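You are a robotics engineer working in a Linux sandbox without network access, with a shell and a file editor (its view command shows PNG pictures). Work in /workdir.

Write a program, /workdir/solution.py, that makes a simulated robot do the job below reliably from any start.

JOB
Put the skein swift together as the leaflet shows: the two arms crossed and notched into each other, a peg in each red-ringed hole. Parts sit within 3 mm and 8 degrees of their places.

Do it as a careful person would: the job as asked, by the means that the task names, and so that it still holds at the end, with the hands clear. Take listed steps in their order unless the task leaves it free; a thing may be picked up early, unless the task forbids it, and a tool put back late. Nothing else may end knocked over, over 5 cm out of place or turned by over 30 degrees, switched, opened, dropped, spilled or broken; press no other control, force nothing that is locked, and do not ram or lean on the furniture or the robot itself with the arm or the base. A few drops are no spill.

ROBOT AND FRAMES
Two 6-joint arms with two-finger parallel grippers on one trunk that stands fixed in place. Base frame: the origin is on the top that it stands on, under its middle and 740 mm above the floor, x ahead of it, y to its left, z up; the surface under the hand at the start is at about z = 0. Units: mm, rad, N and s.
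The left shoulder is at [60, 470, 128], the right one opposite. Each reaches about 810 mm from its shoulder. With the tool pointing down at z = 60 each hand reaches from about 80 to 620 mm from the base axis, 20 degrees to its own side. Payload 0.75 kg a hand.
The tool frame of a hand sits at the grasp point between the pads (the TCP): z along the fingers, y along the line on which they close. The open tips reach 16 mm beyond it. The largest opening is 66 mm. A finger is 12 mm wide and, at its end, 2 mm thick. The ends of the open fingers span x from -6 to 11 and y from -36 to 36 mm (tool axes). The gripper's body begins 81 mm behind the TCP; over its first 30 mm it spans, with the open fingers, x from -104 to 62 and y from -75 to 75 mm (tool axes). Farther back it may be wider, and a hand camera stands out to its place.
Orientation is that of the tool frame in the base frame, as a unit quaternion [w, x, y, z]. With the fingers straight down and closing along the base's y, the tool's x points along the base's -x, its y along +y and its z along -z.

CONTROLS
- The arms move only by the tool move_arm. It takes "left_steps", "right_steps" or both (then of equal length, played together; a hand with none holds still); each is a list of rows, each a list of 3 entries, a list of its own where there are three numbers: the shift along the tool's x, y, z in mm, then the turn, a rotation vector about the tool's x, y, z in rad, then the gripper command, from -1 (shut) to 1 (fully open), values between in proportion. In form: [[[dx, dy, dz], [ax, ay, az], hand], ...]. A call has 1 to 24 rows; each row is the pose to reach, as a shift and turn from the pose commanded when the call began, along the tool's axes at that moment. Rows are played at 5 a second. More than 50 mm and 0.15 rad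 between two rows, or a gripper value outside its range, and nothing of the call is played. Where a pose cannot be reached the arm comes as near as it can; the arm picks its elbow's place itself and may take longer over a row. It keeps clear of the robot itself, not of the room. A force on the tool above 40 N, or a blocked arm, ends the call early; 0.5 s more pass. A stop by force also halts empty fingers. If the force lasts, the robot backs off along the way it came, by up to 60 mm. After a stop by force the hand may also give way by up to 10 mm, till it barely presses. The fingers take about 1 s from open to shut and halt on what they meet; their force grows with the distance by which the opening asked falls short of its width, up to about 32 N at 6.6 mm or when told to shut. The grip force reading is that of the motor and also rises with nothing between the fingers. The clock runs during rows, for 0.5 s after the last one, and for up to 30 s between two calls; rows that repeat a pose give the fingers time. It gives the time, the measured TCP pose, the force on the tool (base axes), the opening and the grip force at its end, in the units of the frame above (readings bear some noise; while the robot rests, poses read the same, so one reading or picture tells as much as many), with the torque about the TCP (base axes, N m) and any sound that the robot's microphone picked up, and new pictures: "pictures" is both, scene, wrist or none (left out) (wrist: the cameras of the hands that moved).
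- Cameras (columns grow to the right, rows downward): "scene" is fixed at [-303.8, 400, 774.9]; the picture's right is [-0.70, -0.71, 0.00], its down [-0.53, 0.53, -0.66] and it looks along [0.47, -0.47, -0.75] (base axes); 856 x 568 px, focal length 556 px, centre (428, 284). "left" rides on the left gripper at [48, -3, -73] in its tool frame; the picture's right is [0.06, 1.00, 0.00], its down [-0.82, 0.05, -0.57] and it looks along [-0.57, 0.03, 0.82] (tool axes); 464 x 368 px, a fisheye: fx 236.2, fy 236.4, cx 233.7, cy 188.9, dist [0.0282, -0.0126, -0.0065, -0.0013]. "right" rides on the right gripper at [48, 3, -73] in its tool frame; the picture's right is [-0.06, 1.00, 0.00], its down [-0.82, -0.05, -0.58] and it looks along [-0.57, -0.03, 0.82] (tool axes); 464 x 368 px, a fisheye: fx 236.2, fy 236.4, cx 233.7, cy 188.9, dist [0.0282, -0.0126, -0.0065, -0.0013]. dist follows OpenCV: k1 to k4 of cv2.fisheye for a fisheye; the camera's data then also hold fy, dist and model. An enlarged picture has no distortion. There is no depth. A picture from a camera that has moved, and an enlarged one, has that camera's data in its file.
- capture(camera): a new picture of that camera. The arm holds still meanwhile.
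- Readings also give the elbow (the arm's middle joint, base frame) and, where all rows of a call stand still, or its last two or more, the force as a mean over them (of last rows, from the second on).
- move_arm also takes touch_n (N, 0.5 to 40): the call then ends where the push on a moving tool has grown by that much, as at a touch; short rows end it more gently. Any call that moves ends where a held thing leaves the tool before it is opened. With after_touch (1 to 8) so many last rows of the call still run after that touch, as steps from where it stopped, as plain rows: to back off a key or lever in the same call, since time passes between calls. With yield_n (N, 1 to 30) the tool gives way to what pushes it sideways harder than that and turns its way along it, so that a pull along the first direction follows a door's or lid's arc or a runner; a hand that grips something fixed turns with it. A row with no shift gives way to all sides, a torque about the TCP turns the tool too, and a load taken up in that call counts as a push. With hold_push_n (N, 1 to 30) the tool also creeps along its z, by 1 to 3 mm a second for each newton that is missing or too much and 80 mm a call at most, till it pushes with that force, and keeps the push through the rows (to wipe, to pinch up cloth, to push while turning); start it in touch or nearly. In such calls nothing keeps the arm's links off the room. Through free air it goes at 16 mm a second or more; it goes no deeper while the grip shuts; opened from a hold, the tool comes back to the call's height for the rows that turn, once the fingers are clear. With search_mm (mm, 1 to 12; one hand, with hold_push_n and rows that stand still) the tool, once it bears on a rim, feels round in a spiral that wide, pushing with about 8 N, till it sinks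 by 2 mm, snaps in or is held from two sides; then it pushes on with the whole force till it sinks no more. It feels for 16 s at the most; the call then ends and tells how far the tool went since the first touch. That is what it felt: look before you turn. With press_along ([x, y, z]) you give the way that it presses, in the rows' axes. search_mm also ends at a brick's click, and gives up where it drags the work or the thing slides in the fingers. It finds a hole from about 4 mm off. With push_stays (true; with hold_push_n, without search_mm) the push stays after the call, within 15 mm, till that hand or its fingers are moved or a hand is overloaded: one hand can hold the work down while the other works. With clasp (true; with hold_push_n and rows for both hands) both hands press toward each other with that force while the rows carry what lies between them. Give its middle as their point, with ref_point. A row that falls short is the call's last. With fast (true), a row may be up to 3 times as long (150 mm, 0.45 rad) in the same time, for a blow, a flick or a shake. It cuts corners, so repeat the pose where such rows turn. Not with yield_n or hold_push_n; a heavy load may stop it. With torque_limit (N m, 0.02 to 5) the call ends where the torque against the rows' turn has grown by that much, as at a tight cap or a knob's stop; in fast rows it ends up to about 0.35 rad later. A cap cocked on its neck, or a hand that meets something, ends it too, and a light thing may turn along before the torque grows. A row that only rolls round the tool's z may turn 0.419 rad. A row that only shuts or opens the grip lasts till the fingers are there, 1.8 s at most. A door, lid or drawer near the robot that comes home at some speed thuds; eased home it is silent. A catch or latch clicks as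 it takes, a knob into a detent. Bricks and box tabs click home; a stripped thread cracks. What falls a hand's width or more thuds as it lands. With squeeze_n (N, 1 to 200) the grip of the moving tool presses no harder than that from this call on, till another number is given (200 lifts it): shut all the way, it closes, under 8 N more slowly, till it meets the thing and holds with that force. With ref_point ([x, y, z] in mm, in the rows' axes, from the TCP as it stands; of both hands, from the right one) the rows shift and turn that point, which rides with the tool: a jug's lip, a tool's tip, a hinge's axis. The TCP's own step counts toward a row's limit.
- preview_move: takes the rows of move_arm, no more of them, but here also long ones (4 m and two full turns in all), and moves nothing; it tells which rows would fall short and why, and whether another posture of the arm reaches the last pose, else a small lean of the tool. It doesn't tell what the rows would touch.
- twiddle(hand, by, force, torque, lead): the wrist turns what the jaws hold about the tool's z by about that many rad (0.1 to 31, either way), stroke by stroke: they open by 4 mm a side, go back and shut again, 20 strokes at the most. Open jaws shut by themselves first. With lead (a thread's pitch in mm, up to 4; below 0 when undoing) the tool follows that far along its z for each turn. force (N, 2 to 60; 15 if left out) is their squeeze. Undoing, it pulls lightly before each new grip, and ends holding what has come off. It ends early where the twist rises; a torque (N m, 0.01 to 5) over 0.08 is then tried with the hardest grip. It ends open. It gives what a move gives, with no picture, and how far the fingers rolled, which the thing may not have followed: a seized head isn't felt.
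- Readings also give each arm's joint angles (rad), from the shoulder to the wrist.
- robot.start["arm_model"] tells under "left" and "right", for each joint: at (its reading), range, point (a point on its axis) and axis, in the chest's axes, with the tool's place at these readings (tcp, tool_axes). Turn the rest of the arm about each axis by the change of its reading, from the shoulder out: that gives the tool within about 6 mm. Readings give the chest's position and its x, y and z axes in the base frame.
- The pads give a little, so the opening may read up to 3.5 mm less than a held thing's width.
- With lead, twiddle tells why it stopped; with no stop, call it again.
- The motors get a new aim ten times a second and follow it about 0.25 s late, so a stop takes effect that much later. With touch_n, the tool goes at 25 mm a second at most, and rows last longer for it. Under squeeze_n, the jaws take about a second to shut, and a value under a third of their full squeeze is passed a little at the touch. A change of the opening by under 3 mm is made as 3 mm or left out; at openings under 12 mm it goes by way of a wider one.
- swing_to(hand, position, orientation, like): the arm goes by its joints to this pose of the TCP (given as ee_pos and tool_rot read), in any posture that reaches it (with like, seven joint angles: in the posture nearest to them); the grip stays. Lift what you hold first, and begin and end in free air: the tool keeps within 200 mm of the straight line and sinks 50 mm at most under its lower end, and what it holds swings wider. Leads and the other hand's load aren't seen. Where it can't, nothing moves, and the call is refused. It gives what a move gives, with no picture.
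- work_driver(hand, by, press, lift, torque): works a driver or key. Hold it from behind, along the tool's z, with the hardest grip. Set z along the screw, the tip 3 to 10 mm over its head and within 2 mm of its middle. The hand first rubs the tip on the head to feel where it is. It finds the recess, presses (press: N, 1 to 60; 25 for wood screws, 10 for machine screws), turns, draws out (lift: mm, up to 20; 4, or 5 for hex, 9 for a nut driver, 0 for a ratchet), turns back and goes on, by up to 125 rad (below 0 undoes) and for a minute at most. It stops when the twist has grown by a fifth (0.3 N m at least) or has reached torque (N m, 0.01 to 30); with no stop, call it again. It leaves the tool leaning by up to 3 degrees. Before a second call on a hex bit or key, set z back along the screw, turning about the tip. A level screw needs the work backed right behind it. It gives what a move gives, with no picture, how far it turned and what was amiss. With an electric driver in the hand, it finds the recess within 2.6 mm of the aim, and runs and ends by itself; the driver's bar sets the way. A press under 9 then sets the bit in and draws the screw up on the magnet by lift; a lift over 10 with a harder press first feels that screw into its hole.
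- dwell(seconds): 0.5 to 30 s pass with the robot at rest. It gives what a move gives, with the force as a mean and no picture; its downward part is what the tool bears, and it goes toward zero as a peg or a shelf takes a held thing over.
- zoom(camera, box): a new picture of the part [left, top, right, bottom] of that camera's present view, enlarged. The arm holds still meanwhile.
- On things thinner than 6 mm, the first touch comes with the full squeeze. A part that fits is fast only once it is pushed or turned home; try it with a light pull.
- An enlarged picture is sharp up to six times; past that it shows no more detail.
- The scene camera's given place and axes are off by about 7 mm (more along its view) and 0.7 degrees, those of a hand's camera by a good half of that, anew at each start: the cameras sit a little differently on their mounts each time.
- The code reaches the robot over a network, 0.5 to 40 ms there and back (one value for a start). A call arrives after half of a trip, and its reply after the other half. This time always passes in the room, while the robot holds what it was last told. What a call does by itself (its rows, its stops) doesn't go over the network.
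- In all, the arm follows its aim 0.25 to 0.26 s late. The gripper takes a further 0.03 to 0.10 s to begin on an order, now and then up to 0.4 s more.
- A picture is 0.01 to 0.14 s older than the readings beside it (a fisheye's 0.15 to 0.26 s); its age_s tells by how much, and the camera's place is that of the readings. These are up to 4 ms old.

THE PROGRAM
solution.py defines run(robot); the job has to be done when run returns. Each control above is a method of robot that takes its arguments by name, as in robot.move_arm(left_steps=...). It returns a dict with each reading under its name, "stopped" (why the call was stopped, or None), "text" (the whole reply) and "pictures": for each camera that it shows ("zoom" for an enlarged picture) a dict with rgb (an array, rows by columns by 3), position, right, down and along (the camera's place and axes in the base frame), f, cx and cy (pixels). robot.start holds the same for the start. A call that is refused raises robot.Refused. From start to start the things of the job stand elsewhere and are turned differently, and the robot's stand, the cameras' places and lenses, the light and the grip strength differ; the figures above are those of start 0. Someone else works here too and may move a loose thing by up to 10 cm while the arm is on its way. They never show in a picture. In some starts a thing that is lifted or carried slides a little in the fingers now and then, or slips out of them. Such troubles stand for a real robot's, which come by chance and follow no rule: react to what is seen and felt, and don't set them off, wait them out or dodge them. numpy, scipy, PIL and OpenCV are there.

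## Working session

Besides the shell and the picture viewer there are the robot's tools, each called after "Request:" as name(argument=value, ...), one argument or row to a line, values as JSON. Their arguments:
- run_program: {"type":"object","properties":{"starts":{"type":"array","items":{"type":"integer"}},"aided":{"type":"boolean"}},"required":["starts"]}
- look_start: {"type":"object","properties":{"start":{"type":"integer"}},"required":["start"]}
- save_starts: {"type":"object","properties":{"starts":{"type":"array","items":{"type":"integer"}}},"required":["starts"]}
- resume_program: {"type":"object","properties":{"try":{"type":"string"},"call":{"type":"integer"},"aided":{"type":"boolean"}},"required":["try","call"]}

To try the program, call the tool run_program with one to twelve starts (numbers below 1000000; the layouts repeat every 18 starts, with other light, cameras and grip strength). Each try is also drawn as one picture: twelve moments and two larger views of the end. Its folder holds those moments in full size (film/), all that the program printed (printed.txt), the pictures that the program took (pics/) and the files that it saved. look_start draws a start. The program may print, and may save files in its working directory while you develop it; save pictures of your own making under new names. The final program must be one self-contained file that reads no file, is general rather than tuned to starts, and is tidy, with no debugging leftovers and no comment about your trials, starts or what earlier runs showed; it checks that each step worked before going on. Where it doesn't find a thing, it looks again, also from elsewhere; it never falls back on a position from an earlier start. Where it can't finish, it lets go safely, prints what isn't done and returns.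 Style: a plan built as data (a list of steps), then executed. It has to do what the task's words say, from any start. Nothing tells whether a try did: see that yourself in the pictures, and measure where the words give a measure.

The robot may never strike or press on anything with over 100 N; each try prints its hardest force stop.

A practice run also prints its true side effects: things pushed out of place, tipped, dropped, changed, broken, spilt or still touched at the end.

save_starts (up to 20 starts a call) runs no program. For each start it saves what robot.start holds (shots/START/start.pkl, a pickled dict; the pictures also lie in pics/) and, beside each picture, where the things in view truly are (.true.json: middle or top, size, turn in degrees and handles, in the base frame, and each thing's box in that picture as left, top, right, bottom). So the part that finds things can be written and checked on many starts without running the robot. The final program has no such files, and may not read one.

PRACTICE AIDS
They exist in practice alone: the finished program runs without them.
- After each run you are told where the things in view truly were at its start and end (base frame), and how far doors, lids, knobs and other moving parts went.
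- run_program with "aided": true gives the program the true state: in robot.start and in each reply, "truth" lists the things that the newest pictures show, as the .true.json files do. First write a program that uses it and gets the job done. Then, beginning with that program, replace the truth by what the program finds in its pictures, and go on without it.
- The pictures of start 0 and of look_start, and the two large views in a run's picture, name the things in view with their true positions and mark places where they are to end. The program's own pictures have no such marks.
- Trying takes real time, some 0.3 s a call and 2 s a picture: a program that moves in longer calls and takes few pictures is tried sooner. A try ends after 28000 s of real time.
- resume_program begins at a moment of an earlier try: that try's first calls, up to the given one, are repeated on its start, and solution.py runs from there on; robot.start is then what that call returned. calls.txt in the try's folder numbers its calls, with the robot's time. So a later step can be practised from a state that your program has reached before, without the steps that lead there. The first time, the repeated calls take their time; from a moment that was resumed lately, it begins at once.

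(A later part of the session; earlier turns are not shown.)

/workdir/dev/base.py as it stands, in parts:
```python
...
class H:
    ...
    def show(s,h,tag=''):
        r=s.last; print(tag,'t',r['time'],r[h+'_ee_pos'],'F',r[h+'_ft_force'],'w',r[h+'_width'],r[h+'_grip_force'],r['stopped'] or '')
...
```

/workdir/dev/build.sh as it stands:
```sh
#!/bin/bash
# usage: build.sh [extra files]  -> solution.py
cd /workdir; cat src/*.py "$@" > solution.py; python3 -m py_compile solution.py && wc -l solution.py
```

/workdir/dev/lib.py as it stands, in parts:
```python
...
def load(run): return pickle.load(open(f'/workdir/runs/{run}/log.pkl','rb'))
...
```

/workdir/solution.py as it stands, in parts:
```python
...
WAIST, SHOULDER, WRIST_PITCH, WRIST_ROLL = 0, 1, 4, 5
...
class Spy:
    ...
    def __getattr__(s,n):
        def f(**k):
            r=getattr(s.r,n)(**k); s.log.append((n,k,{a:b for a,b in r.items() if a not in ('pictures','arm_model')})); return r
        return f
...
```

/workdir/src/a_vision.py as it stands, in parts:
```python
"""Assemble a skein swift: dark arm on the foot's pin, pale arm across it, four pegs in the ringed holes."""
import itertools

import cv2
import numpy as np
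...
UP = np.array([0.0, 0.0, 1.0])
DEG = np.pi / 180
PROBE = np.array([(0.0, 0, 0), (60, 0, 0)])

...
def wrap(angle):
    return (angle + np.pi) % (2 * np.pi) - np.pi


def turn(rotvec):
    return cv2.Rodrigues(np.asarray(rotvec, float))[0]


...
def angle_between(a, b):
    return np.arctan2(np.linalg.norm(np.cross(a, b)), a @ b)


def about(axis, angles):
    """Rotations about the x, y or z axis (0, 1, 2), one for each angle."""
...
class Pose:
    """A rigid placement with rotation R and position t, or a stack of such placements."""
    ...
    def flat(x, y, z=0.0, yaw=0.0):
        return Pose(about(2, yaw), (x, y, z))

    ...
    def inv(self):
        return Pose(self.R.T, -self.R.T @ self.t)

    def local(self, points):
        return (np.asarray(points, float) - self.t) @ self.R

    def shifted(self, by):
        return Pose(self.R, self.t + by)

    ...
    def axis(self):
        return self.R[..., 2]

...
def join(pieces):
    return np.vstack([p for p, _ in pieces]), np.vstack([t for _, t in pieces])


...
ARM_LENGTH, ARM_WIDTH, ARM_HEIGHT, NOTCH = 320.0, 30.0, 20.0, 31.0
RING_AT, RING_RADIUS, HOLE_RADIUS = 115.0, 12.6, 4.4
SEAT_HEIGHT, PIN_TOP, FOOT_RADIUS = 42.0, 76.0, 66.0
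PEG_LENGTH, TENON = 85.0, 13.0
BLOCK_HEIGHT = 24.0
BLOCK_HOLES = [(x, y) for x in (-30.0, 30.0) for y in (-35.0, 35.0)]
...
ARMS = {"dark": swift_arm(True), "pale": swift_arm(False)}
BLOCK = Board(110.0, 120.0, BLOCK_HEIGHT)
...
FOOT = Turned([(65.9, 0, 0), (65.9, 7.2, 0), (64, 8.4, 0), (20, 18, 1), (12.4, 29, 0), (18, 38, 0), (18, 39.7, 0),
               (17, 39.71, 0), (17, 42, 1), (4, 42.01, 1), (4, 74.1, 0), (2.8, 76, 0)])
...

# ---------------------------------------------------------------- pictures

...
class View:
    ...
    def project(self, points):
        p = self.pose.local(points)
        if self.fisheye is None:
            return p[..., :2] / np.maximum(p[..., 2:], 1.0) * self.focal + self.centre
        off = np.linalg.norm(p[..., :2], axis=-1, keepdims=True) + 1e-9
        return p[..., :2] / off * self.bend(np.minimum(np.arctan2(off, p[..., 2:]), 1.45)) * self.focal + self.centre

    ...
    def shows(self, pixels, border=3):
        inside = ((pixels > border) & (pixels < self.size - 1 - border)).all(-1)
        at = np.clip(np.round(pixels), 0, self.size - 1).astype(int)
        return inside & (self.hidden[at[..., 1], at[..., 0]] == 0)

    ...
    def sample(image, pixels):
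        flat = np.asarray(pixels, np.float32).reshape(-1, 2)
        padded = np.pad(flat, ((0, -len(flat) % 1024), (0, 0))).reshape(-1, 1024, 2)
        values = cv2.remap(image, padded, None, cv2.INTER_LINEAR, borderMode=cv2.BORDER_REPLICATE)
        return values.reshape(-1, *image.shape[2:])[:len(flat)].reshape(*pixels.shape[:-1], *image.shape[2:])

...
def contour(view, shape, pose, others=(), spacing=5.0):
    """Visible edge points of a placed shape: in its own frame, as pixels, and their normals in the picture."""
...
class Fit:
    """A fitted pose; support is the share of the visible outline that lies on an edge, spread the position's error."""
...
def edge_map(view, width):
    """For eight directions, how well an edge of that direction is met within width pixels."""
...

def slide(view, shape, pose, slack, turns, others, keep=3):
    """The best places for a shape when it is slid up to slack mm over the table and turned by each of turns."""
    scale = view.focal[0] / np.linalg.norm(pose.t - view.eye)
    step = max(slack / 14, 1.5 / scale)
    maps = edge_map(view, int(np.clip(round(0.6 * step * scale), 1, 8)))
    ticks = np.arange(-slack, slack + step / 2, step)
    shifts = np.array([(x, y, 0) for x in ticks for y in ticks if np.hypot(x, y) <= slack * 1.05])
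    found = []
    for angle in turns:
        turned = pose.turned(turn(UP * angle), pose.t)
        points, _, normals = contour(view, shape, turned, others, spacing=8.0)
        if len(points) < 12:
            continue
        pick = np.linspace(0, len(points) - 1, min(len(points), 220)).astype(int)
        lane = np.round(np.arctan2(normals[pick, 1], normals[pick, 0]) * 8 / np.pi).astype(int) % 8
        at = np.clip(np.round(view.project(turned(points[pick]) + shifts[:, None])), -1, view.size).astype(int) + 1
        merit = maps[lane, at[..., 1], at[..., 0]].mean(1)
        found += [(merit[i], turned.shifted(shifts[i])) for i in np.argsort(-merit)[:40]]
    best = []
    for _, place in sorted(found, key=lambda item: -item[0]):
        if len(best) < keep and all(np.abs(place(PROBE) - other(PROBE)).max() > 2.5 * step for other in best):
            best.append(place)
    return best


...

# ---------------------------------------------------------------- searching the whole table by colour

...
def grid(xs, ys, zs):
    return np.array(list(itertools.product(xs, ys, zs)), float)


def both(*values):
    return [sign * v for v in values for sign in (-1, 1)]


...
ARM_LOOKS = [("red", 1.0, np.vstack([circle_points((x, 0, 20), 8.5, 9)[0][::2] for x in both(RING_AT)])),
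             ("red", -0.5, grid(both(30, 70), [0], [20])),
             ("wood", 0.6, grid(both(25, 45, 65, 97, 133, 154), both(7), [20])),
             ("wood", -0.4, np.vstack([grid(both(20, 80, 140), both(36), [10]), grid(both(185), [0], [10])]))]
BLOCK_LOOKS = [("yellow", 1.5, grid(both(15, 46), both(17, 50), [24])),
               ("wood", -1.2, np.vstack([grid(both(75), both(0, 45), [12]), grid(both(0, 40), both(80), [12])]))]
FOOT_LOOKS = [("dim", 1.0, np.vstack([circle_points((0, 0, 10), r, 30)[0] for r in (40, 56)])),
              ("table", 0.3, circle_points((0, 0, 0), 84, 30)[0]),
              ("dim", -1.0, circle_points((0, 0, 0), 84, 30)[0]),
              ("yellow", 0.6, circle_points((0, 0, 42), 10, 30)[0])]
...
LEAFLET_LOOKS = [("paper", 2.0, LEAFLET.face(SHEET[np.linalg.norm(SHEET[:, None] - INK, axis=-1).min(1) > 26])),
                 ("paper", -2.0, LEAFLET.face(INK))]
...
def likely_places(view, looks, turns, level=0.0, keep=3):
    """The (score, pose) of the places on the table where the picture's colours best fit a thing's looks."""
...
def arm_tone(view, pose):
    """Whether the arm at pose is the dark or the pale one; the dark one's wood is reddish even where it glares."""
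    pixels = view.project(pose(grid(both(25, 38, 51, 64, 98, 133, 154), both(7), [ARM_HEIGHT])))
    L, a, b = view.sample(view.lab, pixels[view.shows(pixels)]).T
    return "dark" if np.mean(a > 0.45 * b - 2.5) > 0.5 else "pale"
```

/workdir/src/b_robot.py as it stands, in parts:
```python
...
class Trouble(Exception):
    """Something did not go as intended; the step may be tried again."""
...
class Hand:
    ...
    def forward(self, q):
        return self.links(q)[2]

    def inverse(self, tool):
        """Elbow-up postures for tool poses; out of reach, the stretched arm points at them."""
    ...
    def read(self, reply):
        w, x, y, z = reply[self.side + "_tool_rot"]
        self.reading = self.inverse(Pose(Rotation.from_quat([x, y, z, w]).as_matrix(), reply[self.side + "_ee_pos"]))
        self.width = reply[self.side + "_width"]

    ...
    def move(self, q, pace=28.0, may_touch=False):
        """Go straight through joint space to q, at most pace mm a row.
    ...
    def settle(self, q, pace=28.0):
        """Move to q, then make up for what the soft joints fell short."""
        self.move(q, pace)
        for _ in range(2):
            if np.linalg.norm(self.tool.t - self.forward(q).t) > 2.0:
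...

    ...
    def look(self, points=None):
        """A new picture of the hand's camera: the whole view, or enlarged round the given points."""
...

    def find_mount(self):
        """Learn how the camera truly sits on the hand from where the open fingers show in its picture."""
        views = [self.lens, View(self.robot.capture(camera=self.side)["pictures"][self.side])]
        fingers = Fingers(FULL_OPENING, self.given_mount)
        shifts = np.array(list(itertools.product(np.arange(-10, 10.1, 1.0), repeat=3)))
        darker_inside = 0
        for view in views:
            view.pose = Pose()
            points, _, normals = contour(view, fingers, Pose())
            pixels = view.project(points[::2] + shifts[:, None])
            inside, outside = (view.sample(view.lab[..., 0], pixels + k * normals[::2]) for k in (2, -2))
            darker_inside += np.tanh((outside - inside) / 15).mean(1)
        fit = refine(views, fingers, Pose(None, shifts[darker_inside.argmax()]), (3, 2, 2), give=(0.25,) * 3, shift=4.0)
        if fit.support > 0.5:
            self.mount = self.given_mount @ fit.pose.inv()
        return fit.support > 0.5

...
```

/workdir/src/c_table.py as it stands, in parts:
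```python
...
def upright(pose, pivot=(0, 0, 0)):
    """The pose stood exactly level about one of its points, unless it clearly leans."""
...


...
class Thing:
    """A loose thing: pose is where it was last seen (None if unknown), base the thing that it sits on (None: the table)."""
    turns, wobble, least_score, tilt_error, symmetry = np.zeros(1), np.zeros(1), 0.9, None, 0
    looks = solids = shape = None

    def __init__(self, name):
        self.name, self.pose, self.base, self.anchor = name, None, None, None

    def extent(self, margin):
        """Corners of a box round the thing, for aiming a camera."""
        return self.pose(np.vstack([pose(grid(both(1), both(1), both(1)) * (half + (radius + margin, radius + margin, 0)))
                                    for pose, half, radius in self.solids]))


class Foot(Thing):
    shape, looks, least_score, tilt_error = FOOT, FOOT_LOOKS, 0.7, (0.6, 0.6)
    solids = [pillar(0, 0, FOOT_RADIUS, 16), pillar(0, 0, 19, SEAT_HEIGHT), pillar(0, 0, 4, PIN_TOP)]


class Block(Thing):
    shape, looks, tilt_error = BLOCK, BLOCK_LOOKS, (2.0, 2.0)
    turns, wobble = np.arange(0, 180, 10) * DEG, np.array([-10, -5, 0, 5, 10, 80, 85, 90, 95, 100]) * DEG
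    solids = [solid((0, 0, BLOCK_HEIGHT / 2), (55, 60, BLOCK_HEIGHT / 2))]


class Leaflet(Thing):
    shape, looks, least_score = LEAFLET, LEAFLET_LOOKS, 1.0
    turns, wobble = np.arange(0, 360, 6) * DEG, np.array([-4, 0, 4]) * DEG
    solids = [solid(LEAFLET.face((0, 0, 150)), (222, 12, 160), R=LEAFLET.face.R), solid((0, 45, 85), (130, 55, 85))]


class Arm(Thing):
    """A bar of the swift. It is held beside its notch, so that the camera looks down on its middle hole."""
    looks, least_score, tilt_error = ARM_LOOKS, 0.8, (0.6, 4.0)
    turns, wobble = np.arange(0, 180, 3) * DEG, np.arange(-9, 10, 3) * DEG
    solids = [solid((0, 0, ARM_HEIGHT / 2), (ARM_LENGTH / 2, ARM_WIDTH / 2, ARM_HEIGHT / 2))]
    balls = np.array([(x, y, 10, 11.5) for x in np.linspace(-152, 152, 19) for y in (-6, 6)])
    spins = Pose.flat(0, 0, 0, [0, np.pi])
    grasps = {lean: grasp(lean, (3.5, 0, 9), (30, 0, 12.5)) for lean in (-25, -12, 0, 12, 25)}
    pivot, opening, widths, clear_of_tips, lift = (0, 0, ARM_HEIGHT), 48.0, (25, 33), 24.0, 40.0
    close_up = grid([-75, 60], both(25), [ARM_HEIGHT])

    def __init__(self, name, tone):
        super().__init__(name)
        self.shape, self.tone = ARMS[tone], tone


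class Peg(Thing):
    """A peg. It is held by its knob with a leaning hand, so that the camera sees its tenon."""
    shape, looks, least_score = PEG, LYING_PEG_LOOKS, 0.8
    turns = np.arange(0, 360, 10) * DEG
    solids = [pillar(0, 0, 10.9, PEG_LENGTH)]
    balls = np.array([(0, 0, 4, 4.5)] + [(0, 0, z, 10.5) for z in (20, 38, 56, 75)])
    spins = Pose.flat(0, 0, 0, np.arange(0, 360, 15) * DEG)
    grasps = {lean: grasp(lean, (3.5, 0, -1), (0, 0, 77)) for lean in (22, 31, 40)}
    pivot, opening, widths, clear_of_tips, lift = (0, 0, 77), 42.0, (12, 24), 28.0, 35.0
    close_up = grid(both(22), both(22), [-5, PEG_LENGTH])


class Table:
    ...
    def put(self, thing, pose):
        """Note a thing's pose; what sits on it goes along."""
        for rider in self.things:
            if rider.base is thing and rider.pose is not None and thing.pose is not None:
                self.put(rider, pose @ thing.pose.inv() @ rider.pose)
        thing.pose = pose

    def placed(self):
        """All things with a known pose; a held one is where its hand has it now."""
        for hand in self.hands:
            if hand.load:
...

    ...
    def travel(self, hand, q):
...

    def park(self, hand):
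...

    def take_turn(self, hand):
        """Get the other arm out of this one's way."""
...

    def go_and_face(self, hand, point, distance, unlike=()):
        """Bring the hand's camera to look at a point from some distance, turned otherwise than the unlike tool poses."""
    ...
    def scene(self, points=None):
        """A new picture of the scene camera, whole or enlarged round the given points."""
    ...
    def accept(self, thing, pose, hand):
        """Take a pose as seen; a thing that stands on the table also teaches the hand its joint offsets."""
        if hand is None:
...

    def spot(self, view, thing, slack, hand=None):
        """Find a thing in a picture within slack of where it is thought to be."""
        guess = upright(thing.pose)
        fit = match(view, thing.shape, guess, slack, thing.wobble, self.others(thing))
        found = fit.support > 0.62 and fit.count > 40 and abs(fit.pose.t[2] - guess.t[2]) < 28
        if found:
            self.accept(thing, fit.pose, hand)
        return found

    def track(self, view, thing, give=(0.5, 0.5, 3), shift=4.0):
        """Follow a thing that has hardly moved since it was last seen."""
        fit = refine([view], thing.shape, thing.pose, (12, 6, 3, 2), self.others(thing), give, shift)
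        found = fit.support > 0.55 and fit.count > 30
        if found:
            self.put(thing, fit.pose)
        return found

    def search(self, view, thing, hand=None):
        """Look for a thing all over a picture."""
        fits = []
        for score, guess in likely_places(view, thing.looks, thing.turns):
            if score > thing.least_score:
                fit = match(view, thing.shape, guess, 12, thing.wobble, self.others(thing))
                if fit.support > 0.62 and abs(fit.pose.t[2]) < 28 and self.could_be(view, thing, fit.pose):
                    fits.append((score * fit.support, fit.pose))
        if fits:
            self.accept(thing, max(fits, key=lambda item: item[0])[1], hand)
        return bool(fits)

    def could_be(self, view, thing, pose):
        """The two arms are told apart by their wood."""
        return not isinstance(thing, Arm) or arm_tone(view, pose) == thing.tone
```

```bash
cd /workdir && cp -r src bak/src_1600 && python3 - <<'E'
p='src/a_vision.py'; s=open(p).read()
a=s.index('def slide('); b=s.index('# ---------------------------------------------------------------- searching')
s=s[:a]+'''def slide(view, shape, pose, plane, slack, turns, others, keep=3):
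    """The best places for a shape when it is slid up to slack mm over a plane and turned in it by each of turns."""
    scale = view.focal[0] / np.linalg.norm(pose.t - view.eye)
    step = max(slack / 14, 1.5 / scale)
    maps = edge_map(view, int(np.clip(round(0.6 * step * scale), 1, 8)))
    ticks = np.arange(-slack, slack + step / 2, step)
    shifts = np.array([(x, y, 0) for x in ticks for y in ticks if np.hypot(x, y) <= slack * 1.05]) @ plane.R.T
    found = []
    for angle in turns:
        turned = pose.turned(turn(plane.axis * angle), plane.t)
        points, _, normals = contour(view, shape, turned, others, spacing=8.0)
        if len(points) < 12:
            continue
        pick = np.linspace(0, len(points) - 1, min(len(points), 220)).astype(int)
        lane = np.round(np.arctan2(normals[pick, 1], normals[pick, 0]) * 8 / np.pi).astype(int) % 8
        at = np.clip(np.round(view.project(turned(points[pick]) + shifts[:, None])), -1, view.size).astype(int) + 1
        merit = maps[lane, at[..., 1], at[..., 0]].mean(1)
        found += [(merit[i], turned.shifted(shifts[i])) for i in np.argsort(-merit)[:40]]
    best = []
    for _, place in sorted(found, key=lambda item: -item[0]):
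        if len(best) < keep and all(np.abs(place(PROBE) - other(PROBE)).max() > 2.5 * step for other in best):
            best.append(place)
    return best


def match(view, shape, pose, slack, turns=(0.0,), others=(), plane=None, tilt=3.0, lift=10.0):
    """Find a shape near a guessed pose, which may also be off by about tilt degrees and lift mm in height.

    It is sought along the table, or along another plane if one is given.
    """
    def polish(guess, reaches):
        return refine([view], shape, guess, reaches, others, (tilt, tilt, 10), (30, 30, lift))

    def merit(fit):
        return fit.support - 0.02 * ((fit.pose.t[2] - pose.t[2]) / lift) ** 2

    places = slide(view, shape, pose, plane or Pose(None, pose.t), slack, turns, others)
    fits = [polish(place, (8, 5, 3)) for place in places]
    return polish(max(fits, key=merit).pose, (4, 2)) if fits else Fit(pose)


'''+s[b:]
s=s.replace("PROBE = np.array([(0.0, 0, 0), (60, 0, 0)])","PROBE = np.array([(0.0, 0, 0), (60, 0, 0), (0, 0, 60)])")
s+='''

def rings_are_red(view, pose):
    """Whether those rings of the arm at pose that are in the picture show red."""
    pixels = view.project(pose(ARM_LOOKS[0][2]))
    redness = view.sample(view.lab[..., 1], pixels[view.shows(pixels)]) if view.shows(pixels).any() else [np.inf]
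    return np.max(redness) > 24
'''
open(p,'w').write(s)

p='src/c_table.py'; s=open(p).read()
s=s.replace("turns, wobble, least_score, tilt_error, symmetry = np.zeros(1), np.zeros(1), 0.9, None, 0","turns, wobble, least_score, tilt_error = np.zeros(1), np.zeros(1), 0.9, None")
s=s.replace("shape, looks, tilt_error = BLOCK, BLOCK_LOOKS, (2.0, 2.0)","shape, looks, least_score, tilt_error = BLOCK, BLOCK_LOOKS, 1.0, (2.0, 2.0)")
s=s.replace("LEAFLET, LEAFLET_LOOKS, 1.0","LEAFLET, LEAFLET_LOOKS, 0.65")
s=s.replace('''                self.put(rider, pose @ thing.pose.inv() @ rider.pose)
        thing.pose = pose
''','''                self.put(rider, pose @ thing.pose.inv() @ rider.pose)
        thing.pose = pose
        for hand in self.hands:
            if hand.load is thing:
                hand.hold = hand.tool.inv() @ pose
''')
a=s.index('    def spot(')
s=s[:a]+'''    def spot(self, view, thing, slack, hand=None):
        """Find a thing in a picture within slack of where it is thought to be."""
        guess = upright(thing.pose)
        fit = match(view, thing.shape, guess, slack, thing.wobble, self.others(thing))
        found = fit.support > 0.62 and fit.count > 40 and abs(fit.pose.t[2] - guess.t[2]) < 28 and thing.could_be(view, fit.pose)
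        if found:
            self.accept(thing, fit.pose, hand)
        return found

    def spot_load(self, view, hand):
        """Find how the hand's load lies between the fingers; it may have slid or swung there."""
        others, part = self.others(hand.load), hand.load
        fit = match(view, part.shape, part.pose, 12, part.swings, others, hand.tool @ Pose(about(0, np.pi / 2)))
        found = fit.support > 0.6 and fit.count > 40
        if found:
            self.put(part, fit.pose)
        return found

    def track(self, view, thing, give=(0.5, 0.5, 3), shift=4.0):
        """Follow a thing that has hardly moved since it was last seen."""
        others = self.others(thing)
        fit = refine([view], thing.shape, thing.pose, (12, 6, 3, 2), others, give, shift)
        found = fit.support > 0.55 and fit.count > 30
        if found:
            self.put(thing, fit.pose)
        return found

    def search(self, view, thing, hand=None):
        """Look for a thing all over a picture."""
        fits = []
        for score, guess in likely_places(view, thing.looks, thing.turns):
            if score > thing.least_score:
                fit = match(view, thing.shape, guess, 12, thing.wobble, self.others(thing))
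                if fit.support > 0.62 and abs(fit.pose.t[2]) < 28 and thing.could_be(view, fit.pose):
                    fits.append((score * fit.support, fit.pose))
        if fits:
            self.accept(thing, max(fits, key=lambda item: item[0])[1], hand)
        return bool(fits)
'''
s=s.replace('''                                    for pose, half, radius in self.solids]))

''','''                                    for pose, half, radius in self.solids]))

    def could_be(self, view, pose):
        return True

''',1)
s=s.replace('''        self.shape, self.tone = ARMS[tone], tone
''','''        self.shape, self.tone = ARMS[tone], tone

    def could_be(self, view, pose):
        return rings_are_red(view, pose) and arm_tone(view, pose) == self.tone
''')
s=s.replace('''    pivot, opening, widths, clear_of_tips, lift = (0, 0, ARM_HEIGHT), 48.0, (25, 33), 24.0, 40.0
''','''    swings = np.arange(-12, 13, 3) * DEG
    pivot, opening, widths, clear_of_tips, lift = (0, 0, ARM_HEIGHT), 48.0, (25, 33), 24.0, 40.0
''')
s=s.replace('''    pivot, opening, widths, clear_of_tips, lift = (0, 0, 77)''','''    swings = np.arange(-30, 31, 2.5) * DEG
    pivot, opening, widths, clear_of_tips, lift = (0, 0, 77)''')
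s=s.replace("shape, looks, least_score, tilt_error = FOOT, FOOT_LOOKS, 0.7, (0.6, 0.6)","shape, looks, least_score, tilt_error, top = FOOT, FOOT_LOOKS, 0.7, (0.6, 0.6), PIN_TOP")
s=s.replace("looks, least_score, tilt_error = ARM_LOOKS, 0.8, (0.6, 4.0)","looks, least_score, tilt_error, top = ARM_LOOKS, 0.8, (0.6, 4.0), ARM_HEIGHT")
open(p,'w').write(s)
E
cat > src/d_steps.py <<'E'


# ---------------------------------------------------------------- the steps of the job

LOOKOUTS = [(65, 0.0), (45, 0.5), (80, 1.0), (20, 0.8)]
HOVER = 6.0


class Seat:
    """Where one of parts belongs: at place on base.

    Coming down, the part's point mate meets the base entry mm above that; from stand_off the camera sees both.
    """

    def __init__(self, parts, base, place, mate, entry, stand_off, keyed=False):
        self.parts, self.base, self.place, self.mate = parts, base, place, np.array(mate, float)
        self.entry, self.stand_off, self.keyed = entry, np.array(stand_off, float), keyed

    def goal(self):
        return upright(self.base.pose, (*self.place.t[:2], self.base.top)) @ self.place

    def miss(self, part):
        """Where the part's mating point is, counted from where it belongs."""
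        return part.pose(self.mate) - self.goal()(self.mate)

    def fits(self, part):
        miss, goal = self.miss(part), self.goal()
        askew = abs(np.sin(part.pose.yaw - goal.yaw)) if self.keyed else 0
        return np.abs(miss).max() < 3.0 and angle_between(part.pose.axis, goal.axis) < 7 * DEG and askew < 0.1

    def filled(self):
        return any(part.seat is self for part in self.parts)


class Job(Table):
    """The actions that the plan is made of."""

    def __init__(self, robot):
        super().__init__(robot)
        self.seats = [Seat([self.dark], self.foot, Pose.flat(0, 0, SEAT_HEIGHT), (0, 0, 0), PIN_TOP - SEAT_HEIGHT, (0, 50, 18)),
                      Seat([self.pale], self.dark, Pose.flat(0, 0, 0, np.pi / 2), (0, 0, ARM_HEIGHT / 2),
                           PIN_TOP - SEAT_HEIGHT - ARM_HEIGHT / 2, (0, 45, 20), keyed=True)]
        self.seats += [Seat(self.pegs, arm, Pose.flat(x, 0, ARM_HEIGHT - TENON), (0, 0, 0), TENON, (-45, 0, 35))
                       for arm in (self.dark, self.pale) for x in both(RING_AT)]
        self.surveyed = self.checked = False

    # -- finding things

    def lookout(self, hand, index):
        """Look down on the table from high up."""
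        inward, far = LOOKOUTS[index]
        self.take_turn(hand)
        self.travel(hand, PARKED + (-hand.sign * inward * DEG, 0.3 * far, -0.35 * far, 0, 0, 0))

    def survey(self):
        """Find everything, and let each hand learn how it truly stands."""
        for hand in self.hands:
            q = hand.q
            while hand.forward(q).t[2] < 350:
                q[SHOULDER] -= 0.02
            hand.move(q)
            hand.move(PARKED)
        things = [self.foot, self.dark, self.pale, self.block, self.leaflet]
        view = self.scene(grid([-400, 700], both(480), [0, 250]))
        for thing in things:
            self.search(view, thing)
        for index, hand in itertools.product(range(len(LOOKOUTS)), self.hands):
            if index and all(thing.pose for thing in things):
                break
            self.lookout(hand, index)
            if index == 0:
                hand.find_mount()
            view = hand.look()
            for thing in things:
                if not (thing.pose and self.spot(view, thing, 45, hand)):
                    self.search(view, thing, hand)
        missing = [thing.name for thing in things[:4] if not thing.pose]
        if missing:
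            raise Trouble("not found: " + ", ".join(missing))
        for peg, (x, y) in zip(self.pegs, BLOCK_HOLES):
            peg.pose, peg.base = self.block.pose @ Pose.flat(x, y, BLOCK_HEIGHT - TENON), self.block
        for hand in self.hands[::-1]:
            self.take_turn(hand)
            taken = []
            for distance in (230, 190):
                if self.go_and_face(hand, self.foot.pose(35 * UP), distance, taken):
                    taken.append(hand.tool)
                    self.locate(hand, self.foot, 30)
        self.surveyed = True

    def locate(self, hand, thing, slack):
        """See a thing afresh from where the hand is; if it has gone from its place, seek it and start over."""
        view = hand.look(thing.extent(slack))
        if not self.spot(view, thing, slack, hand):
            self.seek(thing, hand)
            raise Trouble(f"the {thing.name} was not where it had been")
        return view

    def seek(self, thing, hand):
        if self.search(hand.look(), thing, hand) or self.search(self.scene(), thing):
            return
        for index, other in itertools.product(range(len(LOOKOUTS)), self.hands):
            self.lookout(other, index)
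            if self.search(other.look(), thing, other):
                return
        raise Trouble(f"the {thing.name} is nowhere to be seen")

    # -- choosing

    def picking_strain(self, hand, part, grip):
        """The strain of taking a part with a grip, for each of its spins."""
        tools = upright(part.pose, part.pivot) @ part.spins @ grip
        at, before = (self.strain(hand, poses, part.opening, touching=(part, part.base, "table"), room=15.0)
                      for poses in (tools, tools @ Pose(None, -60 * UP)))
        return at + 0.3 * before

    def seating_strain(self, hand, part, hold, seat, goals):
        """The strain of bringing a held part to each of the goals, in each of its spins."""
        poses = goals[..., None, :, :] if False else Pose(goals.R[..., None, :, :], goals.t[..., None, :]) @ part.spins
        touching = (seat.base, self.foot, self.dark, self.pale, "table")
        return sum(share * self.strain(hand, poses.shifted(UP * height) @ hold.inv(), part.opening, part, hold, touching)
                   for share, height in ((0.7, 0.0), (0.3, seat.entry + 25)))

    def ways(self, seat, goals):
        """(strain for each goal, hand, part, spin, grip) of all ways to fill a seat."""
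        ways = []
        for hand, part in itertools.product(self.hands, seat.parts):
            for grip in part.grasps.values() if part.pose and not part.seat else ():
                picking = self.picking_strain(hand, part, grip)
                if np.isfinite(picking.min()):
                    seating = self.seating_strain(hand, part, grip.inv(), seat, goals).min(-1)
                    ways.append((picking.min() + seating, hand, part, part.spins[picking.argmin()], grip))
        return ways

    def choose_heading(self):
        """Choose how the cross is to lie, so that it is clear of everything and all its holes are easy to reach."""
        headings = Pose.flat(*self.foot.pose.t, np.arange(0, 180, 7.5) * DEG)
        poses, total = {self.foot: headings}, 0
        for seat in self.seats:
            goals = poses[seat.parts[0]] = poses[seat.base] @ seat.place
            total += np.min([np.full(len(goals.t), 100.0)] + [way[0] for way in self.ways(seat, goals)], 0)
        self.seats[0].place = Pose.flat(0, 0, SEAT_HEIGHT, headings[total.argmin()].yaw - self.foot.pose.yaw)

    # -- picking up

    def pick(self, seat):
        """Take a part for the seat with the hand and grip that suit best."""
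        ways = self.ways(seat, seat.goal())
        strain, hand, part, spin, grip = min(ways, key=lambda way: way[0], default=[np.inf] * 5)
        if np.isinf(strain):
            raise Trouble(f"no hand can bring a part to the {seat.base.name}")
        self.take_turn(hand)
        self.put(part, part.pose @ spin)

        def tool(back):
            return upright(part.pose, part.pivot) @ grip @ Pose(None, -back * UP)

        hand.opening = part.opening
        self.travel(hand, hand.inverse(tool(70)))
        if part.base is self.block:
            view = self.locate(hand, self.block, 30)
            found = self.spot(view, part, 6)
        else:
            found = self.locate(hand, part, 30)
        for back in (part.clear_of_tips, 0, 0, 0):
            if not found:
                raise Trouble(f"the {part.name} was lost from sight")
            hand.settle(hand.inverse(tool(back)), 15.0)
            found = self.track(hand.look(part.pose(part.close_up)), part)
            if back == 0 and np.abs(tool(0).local(hand.tool.t) / (2.0, 1.0, 2.5)).max() < 1:
                break
        hand.grip(0.0)
        if not part.widths[0] < hand.width < part.widths[1]:
            raise Trouble(f"the fingers did not close on the {part.name}")
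        hand.load, hand.hold, part.base = part, hand.tool.inv() @ part.pose, None
        hand.move(hand.inverse(hand.tool.shifted(part.lift * UP)), 8.0)
        self.see_load(hand)
        return hand

    def see_load(self, hand):
        part = hand.load
        if not part.widths[0] < hand.width < part.widths[1]:
            raise Trouble(f"the {part.name} has left the fingers")
        view = hand.look((hand.tool @ hand.hold)(part.close_up))
        if not self.spot_load(view, hand):
            raise Trouble(f"the {part.name} cannot be made out in the fingers")

    # -- putting in place

    def fill(self, seat):
        """Fetch a part, put it in its seat, let go and see that it sits there."""
        self.checked = False
        if seat is self.seats[0]:
            self.choose_heading()
        hand = next((hand for hand in self.hands if hand.load), None) or self.pick(seat)
        part = hand.load
        strain = self.seating_strain(hand, part, hand.hold, seat, seat.goal())
        if np.isinf(strain.min()):
            raise Trouble(f"the {part.name} cannot be brought to its place as it is held")
        spin = part.spins[strain.argmin()]

        def posture(offset):
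            return hand.inverse(seat.goal() @ spin @ Pose(None, offset) @ hand.hold.inv())

        stand_offs = [seat.stand_off * (1, side, 1) + seat.entry * UP for side in (1, -1)]
        stand_off = min(stand_offs, key=lambda offset: self.strain(hand, hand.forward(posture(offset)[None]), 30, part, hand.hold)[0])
        self.travel(hand, posture(stand_off))
        self.see_load(hand)
        self.locate(hand, seat.base, 30)
        hand.move(posture((seat.entry + HOVER + 8) * UP), 12.0)
        for _ in range(4):
            self.watch(hand, seat)
            hand.move(posture((seat.entry + HOVER) * UP), 6.0)
            if self.lower(hand, seat, self.line_up(hand, seat, spin), posture):
                break
            hand.move(hand.inverse(hand.tool.shifted((seat.entry + HOVER + 8 - seat.miss(part)[2]) * UP)), 6.0)
        else:
            raise Trouble(f"the {part.name} does not go in")
        hand.grip(part.opening)
        hand.load, part.base = None, seat.base
        self.put(part, seat.goal() @ spin)
        hand.move(hand.inverse(hand.tool @ Pose(None, -35 * UP)), 8.0, may_touch=True)
        hand.move(hand.inverse(hand.tool @ Pose(None, -35 * UP)), 15.0)
        view = self.locate(hand, seat.base, 12)
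        if not (self.spot(view, part, 8) and seat.fits(part)):
            raise Trouble(f"the {part.name} does not sit in its place")
        part.seat = seat

    def watch(self, hand, seat):
        """See the held part and its seat in one picture; returns how far it is from its place."""
        part, base = hand.load, seat.base
        self.placed()
        view = hand.look(np.vstack([part.pose(part.close_up), seat.goal()(part.seat_view)]))
        if not (self.track(view, part, (2, 2, 2)) and self.track(view, base)):
            raise Trouble(f"the {part.name} and the {base.name} cannot both be seen")
        return seat.miss(part)

    def line_up(self, hand, seat, spin):
        """Nudge the part over its seat with the joints that move finely; returns the shoulder's turn per mm down."""
        joints = [WAIST, WRIST_PITCH, SHOULDER] + [WRIST_ROLL] * seat.keyed

        def error(change):
            q = hand.q
            q[joints] += change
            pose = hand.forward(q) @ hand.hold
            return np.r_[pose(seat.mate) - goal(seat.mate) - (seat.entry - 1) * UP, [60 * wrap(pose.yaw - goal.yaw)] * seat.keyed]

        for attempt in range(7):
            self.watch(hand, seat)
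            goal = seat.goal() @ spin
            change = least_squares(error, np.zeros(len(joints)), x_scale=0.01).x
            plunge = change * (np.array(joints) == SHOULDER)
            if np.linalg.norm(np.delete(error(plunge), 2)) < 0.35 + 0.06 * attempt:
                break
            q = hand.q
            q[joints] += change - plunge
            hand.move(q, 3.0)
        return plunge.sum() / (seat.miss(hand.load)[2] - seat.entry + 1)

    def lower(self, hand, seat, dip, posture):
        """Bring the part down into its seat, bit by bit; False if it gets stuck on the way."""
        height, stalls = seat.miss(hand.load)[2], 0
        q = hand.q
        q[SHOULDER] += dip * (height - seat.entry + 6)
        for _ in range(10):
            hand.move(q, 3.0, may_touch=True)
            before, height = height, self.watch(hand, seat)[2]
            if height < 2.5:
                return True
            stalls = stalls + 1 if height > min(before - 1.5, seat.entry - 1.5) else 0
            if stalls == 2:
                return False
            q = posture(max(height - (10 if stalls == 0 else 5), -1) * UP)
        return False

    # -- ending

    def finish(self):
        for hand in self.hands:
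            self.park(hand)
        self.checked = True

    def recover(self):
        pass


class Step:
    def __init__(self, what, do, done, tries):
        self.what, self.do, self.done, self.tries = what, do, done, tries


def make_plan(job):
    names = ["put the dark arm on the foot's pin", "notch the pale arm into it"] + [f"put a peg in ringed hole {i + 1}" for i in range(4)]
    return [Step("find the parts", job.survey, lambda: job.surveyed, 2),
            *[Step(name, partial(job.fill, seat), seat.filled, 2) for name, seat in zip(names, job.seats)],
            Step("take the hands away and check the swift", job.finish, lambda: job.checked, 3)]


def run(robot):
    job = Job(robot)
    plan = make_plan(job)
    while True:
        step = next((step for step in plan if not step.done()), None)
        if step is None or step.tries == 0:
            break
        step.tries -= 1
        try:
            step.do()
        except (Trouble, robot.Refused) as trouble:
            print(f"{step.what}: {trouble}")
            job.recover()
    undone = [step.what for step in plan if not step.done()]
    print("Not done: " + "; ".join(undone) if undone else "The swift is put together.")
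E
python3 - <<'E'
p='/workdir/src/d_steps.py'; s=open(p).read()
s=s.replace("goals[..., None, :, :] if False else ","")
open(p,'w').write(s)
p='/workdir/src/a_vision.py'; s=open(p).read()
s=s.replace("import itertools\n","import itertools\nfrom functools import partial\n")
open(p,'w').write(s)
p='/workdir/src/c_table.py'; s=open(p).read()
s=s.replace("self.name, self.pose, self.base, self.anchor = name, None, None, None","self.name, self.pose, self.base, self.seat, self.anchor = name, None, None, None, None")
s=s.replace("    close_up = grid([-75, 60], both(25), [ARM_HEIGHT])\n","    close_up, seat_view = grid([-75, 60], both(25), [ARM_HEIGHT]), grid([0], both(130), [ARM_HEIGHT])\n")
s=s.replace("    close_up = grid(both(22), both(22), [-5, PEG_LENGTH])\n","    close_up, seat_view = grid(both(22), both(22), [-5, PEG_LENGTH]), grid(both(45), both(45), [TENON])\n")
open(p,'w').write(s)
E
cat > dev/hook.py <<'E'


# ======== dev hook
import pickle, time as _time, os, traceback
np.set_printoptions(precision=1,suppress=True,linewidth=170)
_S={'n':0,'fit':None,'pic':0,'log':[],'truth':None,'views':[]}
_out=open('debug.txt','w')
def say(*a):
    print(f"[{_S['n']}]",*a,file=_out,flush=True)
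class Spy:
    def __init__(s,r): s.r=r; s.start=r.start; s.Refused=r.Refused
    def __getattr__(s,n):
        def f(**k):
            r=getattr(s.r,n)(**k); _S['n']+=1; _S['log'].append((n,k,{a:b for a,b in r.items() if a not in ('pictures','arm_model')}))
            if r.get('truth'): _S['truth']=r['truth']
            if r.get('stopped'): say('STOPPED',r['stopped'])
            t=r.get('text','')
            for w in ('thud','click','sound','heard'):
                if w in t.lower(): say('SOUND',[l for l in t.splitlines() if w in l.lower()]); break
            return r
        return f
def _ps(p): return f"{p.t} yaw{p.yaw/DEG:.1f} ax{p.axis[:2]/DEG}"
_refine=refine
def refine(*a,**k):
    _S['fit']=_refine(*a,**k); return _S['fit']
def _mark(view,thing,pose,ok):
    if not hasattr(view,'im'):
        view.im=view.rgb[...,::-1].copy(); view.no=_S['n']
        cv2.drawContours(view.im,cv2.findContours(view.hidden,cv2.RETR_LIST,cv2.CHAIN_APPROX_SIMPLE)[0],-1,(255,0,255))
        cv2.putText(view.im,str(view.no),(4,16),0,0.6,(0,255,255),2)
    if pose is not None:
        for u,v in contour(view,thing.shape,pose,_S['job'].others(thing))[1]: cv2.circle(view.im,(int(u*16),int(v*16)),12,(255,255,0) if ok else (0,0,255),-1,cv2.LINE_AA,4)
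    cv2.imwrite(f"o_{view.no:03d}.jpg",view.im,[1,88])
def _wrap_see(name):
    old=getattr(Table,name)
    def f(self,view,thing,*a,**k):
        t=thing.load if name=='spot_load' else thing
        self.placed(); before=t.pose; _S['fit']=None; t0=_time.process_time()
        _S['views'].append((_S['n'],name,t.name,view.pose.R,view.pose.t,[(x.name,x.pose.R,x.pose.t) for x in self.placed()],[(h.reading,h.offsets,h.width,h.mount.R,h.mount.t) for h in self.hands]))
        ok=old(self,view,thing,*a,**k); fit=_S['fit']
        d='' if before is None or not ok else f"d{t.pose.t-before.t}"
        say(f"  {name} {t.name} {'ok' if ok else 'FAIL'}",'' if fit is None else f"s{fit.support:.2f} n{fit.count} e{fit.spread:.2f}",_ps(t.pose) if ok else '',d,f"{_time.process_time()-t0:.1f}s")
        _mark(view,t,t.pose if ok else fit and fit.pose,ok); return ok
    setattr(Table,name,f)
for _n in ('spot','track','search','spot_load'): _wrap_see(_n)
def _wrap(cls,name,show):
    old=getattr(cls,name)
    def f(self,*a,**k):
        t0=_time.process_time(); r=old(self,*a,**k); say(name,show(self,r,*a),f"{_time.process_time()-t0:.1f}s"); return r
    setattr(cls,name,f)
_wrap(Hand,'learn',lambda h,r,*a:f"{h.side} {h.offsets/DEG}")
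_wrap(Hand,'find_mount',lambda h,r,*a:f"{h.side} {r} {(h.given_mount.inv()@h.mount).t}")
_wrap(Hand,'grip',lambda h,r,*a:f"{h.side} {a} width {h.width}")
_wrap(Hand,'move',lambda h,r,q,*a:f"{h.side} tcp {h.tool.t} err {h.tool.t-h.forward(q).t} dq {(h.q-q)*1e3} F {_S['log'][-1][2][h.side+'_ft_force']} w {h.width}")
_wrap(Table,'route',lambda t,r,h,q:f"{h.side} {len(r)} -> {q}")
_wrap(Job,'watch',lambda j,r,h,s:f"MISS {r} yaw {wrap(2*(h.load.pose.yaw-s.goal().yaw))/2/DEG:.1f} tilt {h.load.pose.axis[:2]/DEG}")
_wrap(Job,'choose_heading',lambda j,r:f"{j.seats[0].goal().yaw/DEG:.0f}")
_wrap(Job,'lower',lambda j,r,*a:f"{r}")
_wrap(Job,'pick',lambda j,r,*a:f"{r.side} {r.load.name} hold {_ps(r.hold.inv())}")
_init=Job.__init__
def _i(self,robot): _S['job']=self; _init(self,robot)
Job.__init__=_i
_print=print
def print(*a,**k):
    if 'file' not in k: say('PRINT',*a); a=(f"[{_S['n']}]",)+a
    _print(*a,**k)
_run=run
def run(robot):
    try: _run(Spy(robot))
    except Exception: print(traceback.format_exc()[-1500:])
    pickle.dump((_S['log'],_S['views']),open('log.pkl','wb')); print('robot time',_S['log'][-1][2].get('time'),'cpu',round(_time.process_time()))
E
dev/build.sh dev/hook.py
```

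```text
1437 solution.py
```

Request:
run_program(
  starts=[0],
)

```text
start 0: the program ran to its end; ended at 232 s after 167 calls; force stops 0; side effects: sw peg0 is still touched; picture: runs/011_start0/film.png
truly, at the start (base frame, mm): swift foot middle [199.0, -78.0, 38.0], turned -97.0 degrees; dark arm middle [116.0, 156.0, 10.0], turned 0.0 degrees; pale arm middle [122.0, 259.0, 10.0], turned 9.0 degrees; swift peg middle [197.0, -217.0, 54.0], turned -93.0 degrees; swift peg middle [267.0, -220.0, 54.0], turned -93.0 degrees; swift peg middle [194.0, -277.0, 54.0], turned -93.0 degrees; swift peg middle [264.0, -280.0, 54.0], turned -93.0 degrees; swift leaflet middle [476.0, 14.0, 133.0], turned -72.0 degrees; peg block middle [230.0, -248.0, 12.0], turned -93.0 degrees
truly, at the end (base frame, mm): swift foot middle [199.0, -77.0, 38.0], turned -97.0 degrees; dark arm middle [199.0, -77.0, 52.0], turned 135.0 degrees; pale arm middle [199.0, -77.0, 52.0], turned 45.0 degrees; swift peg middle [270.0, -117.0, 141.0], turned -88.0 degrees; swift peg middle [266.0, -220.0, 54.0], turned -93.0 degrees; swift peg middle [194.0, -277.0, 54.0], turned -93.0 degrees; swift peg middle [264.0, -280.0, 54.0], turned -93.0 degrees; peg block middle [230.0, -248.0, 12.0], turned -93.0 degrees; swift leaflet middle [476.0, 14.0, 133.0], turned -72.0 degrees
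[167] put a peg in ringed hole 1: the dark arm was not where it had been
[167] put a peg in ringed hole 1: the peg 4 cannot be brought to its place as it is held
[167] Not done: put a peg in ringed hole 1; put a peg in ringed hole 2; put a peg in ringed hole 3; put a peg in ringed hole 4; take the hands away and check the swift
[167] robot time None cpu 28
```

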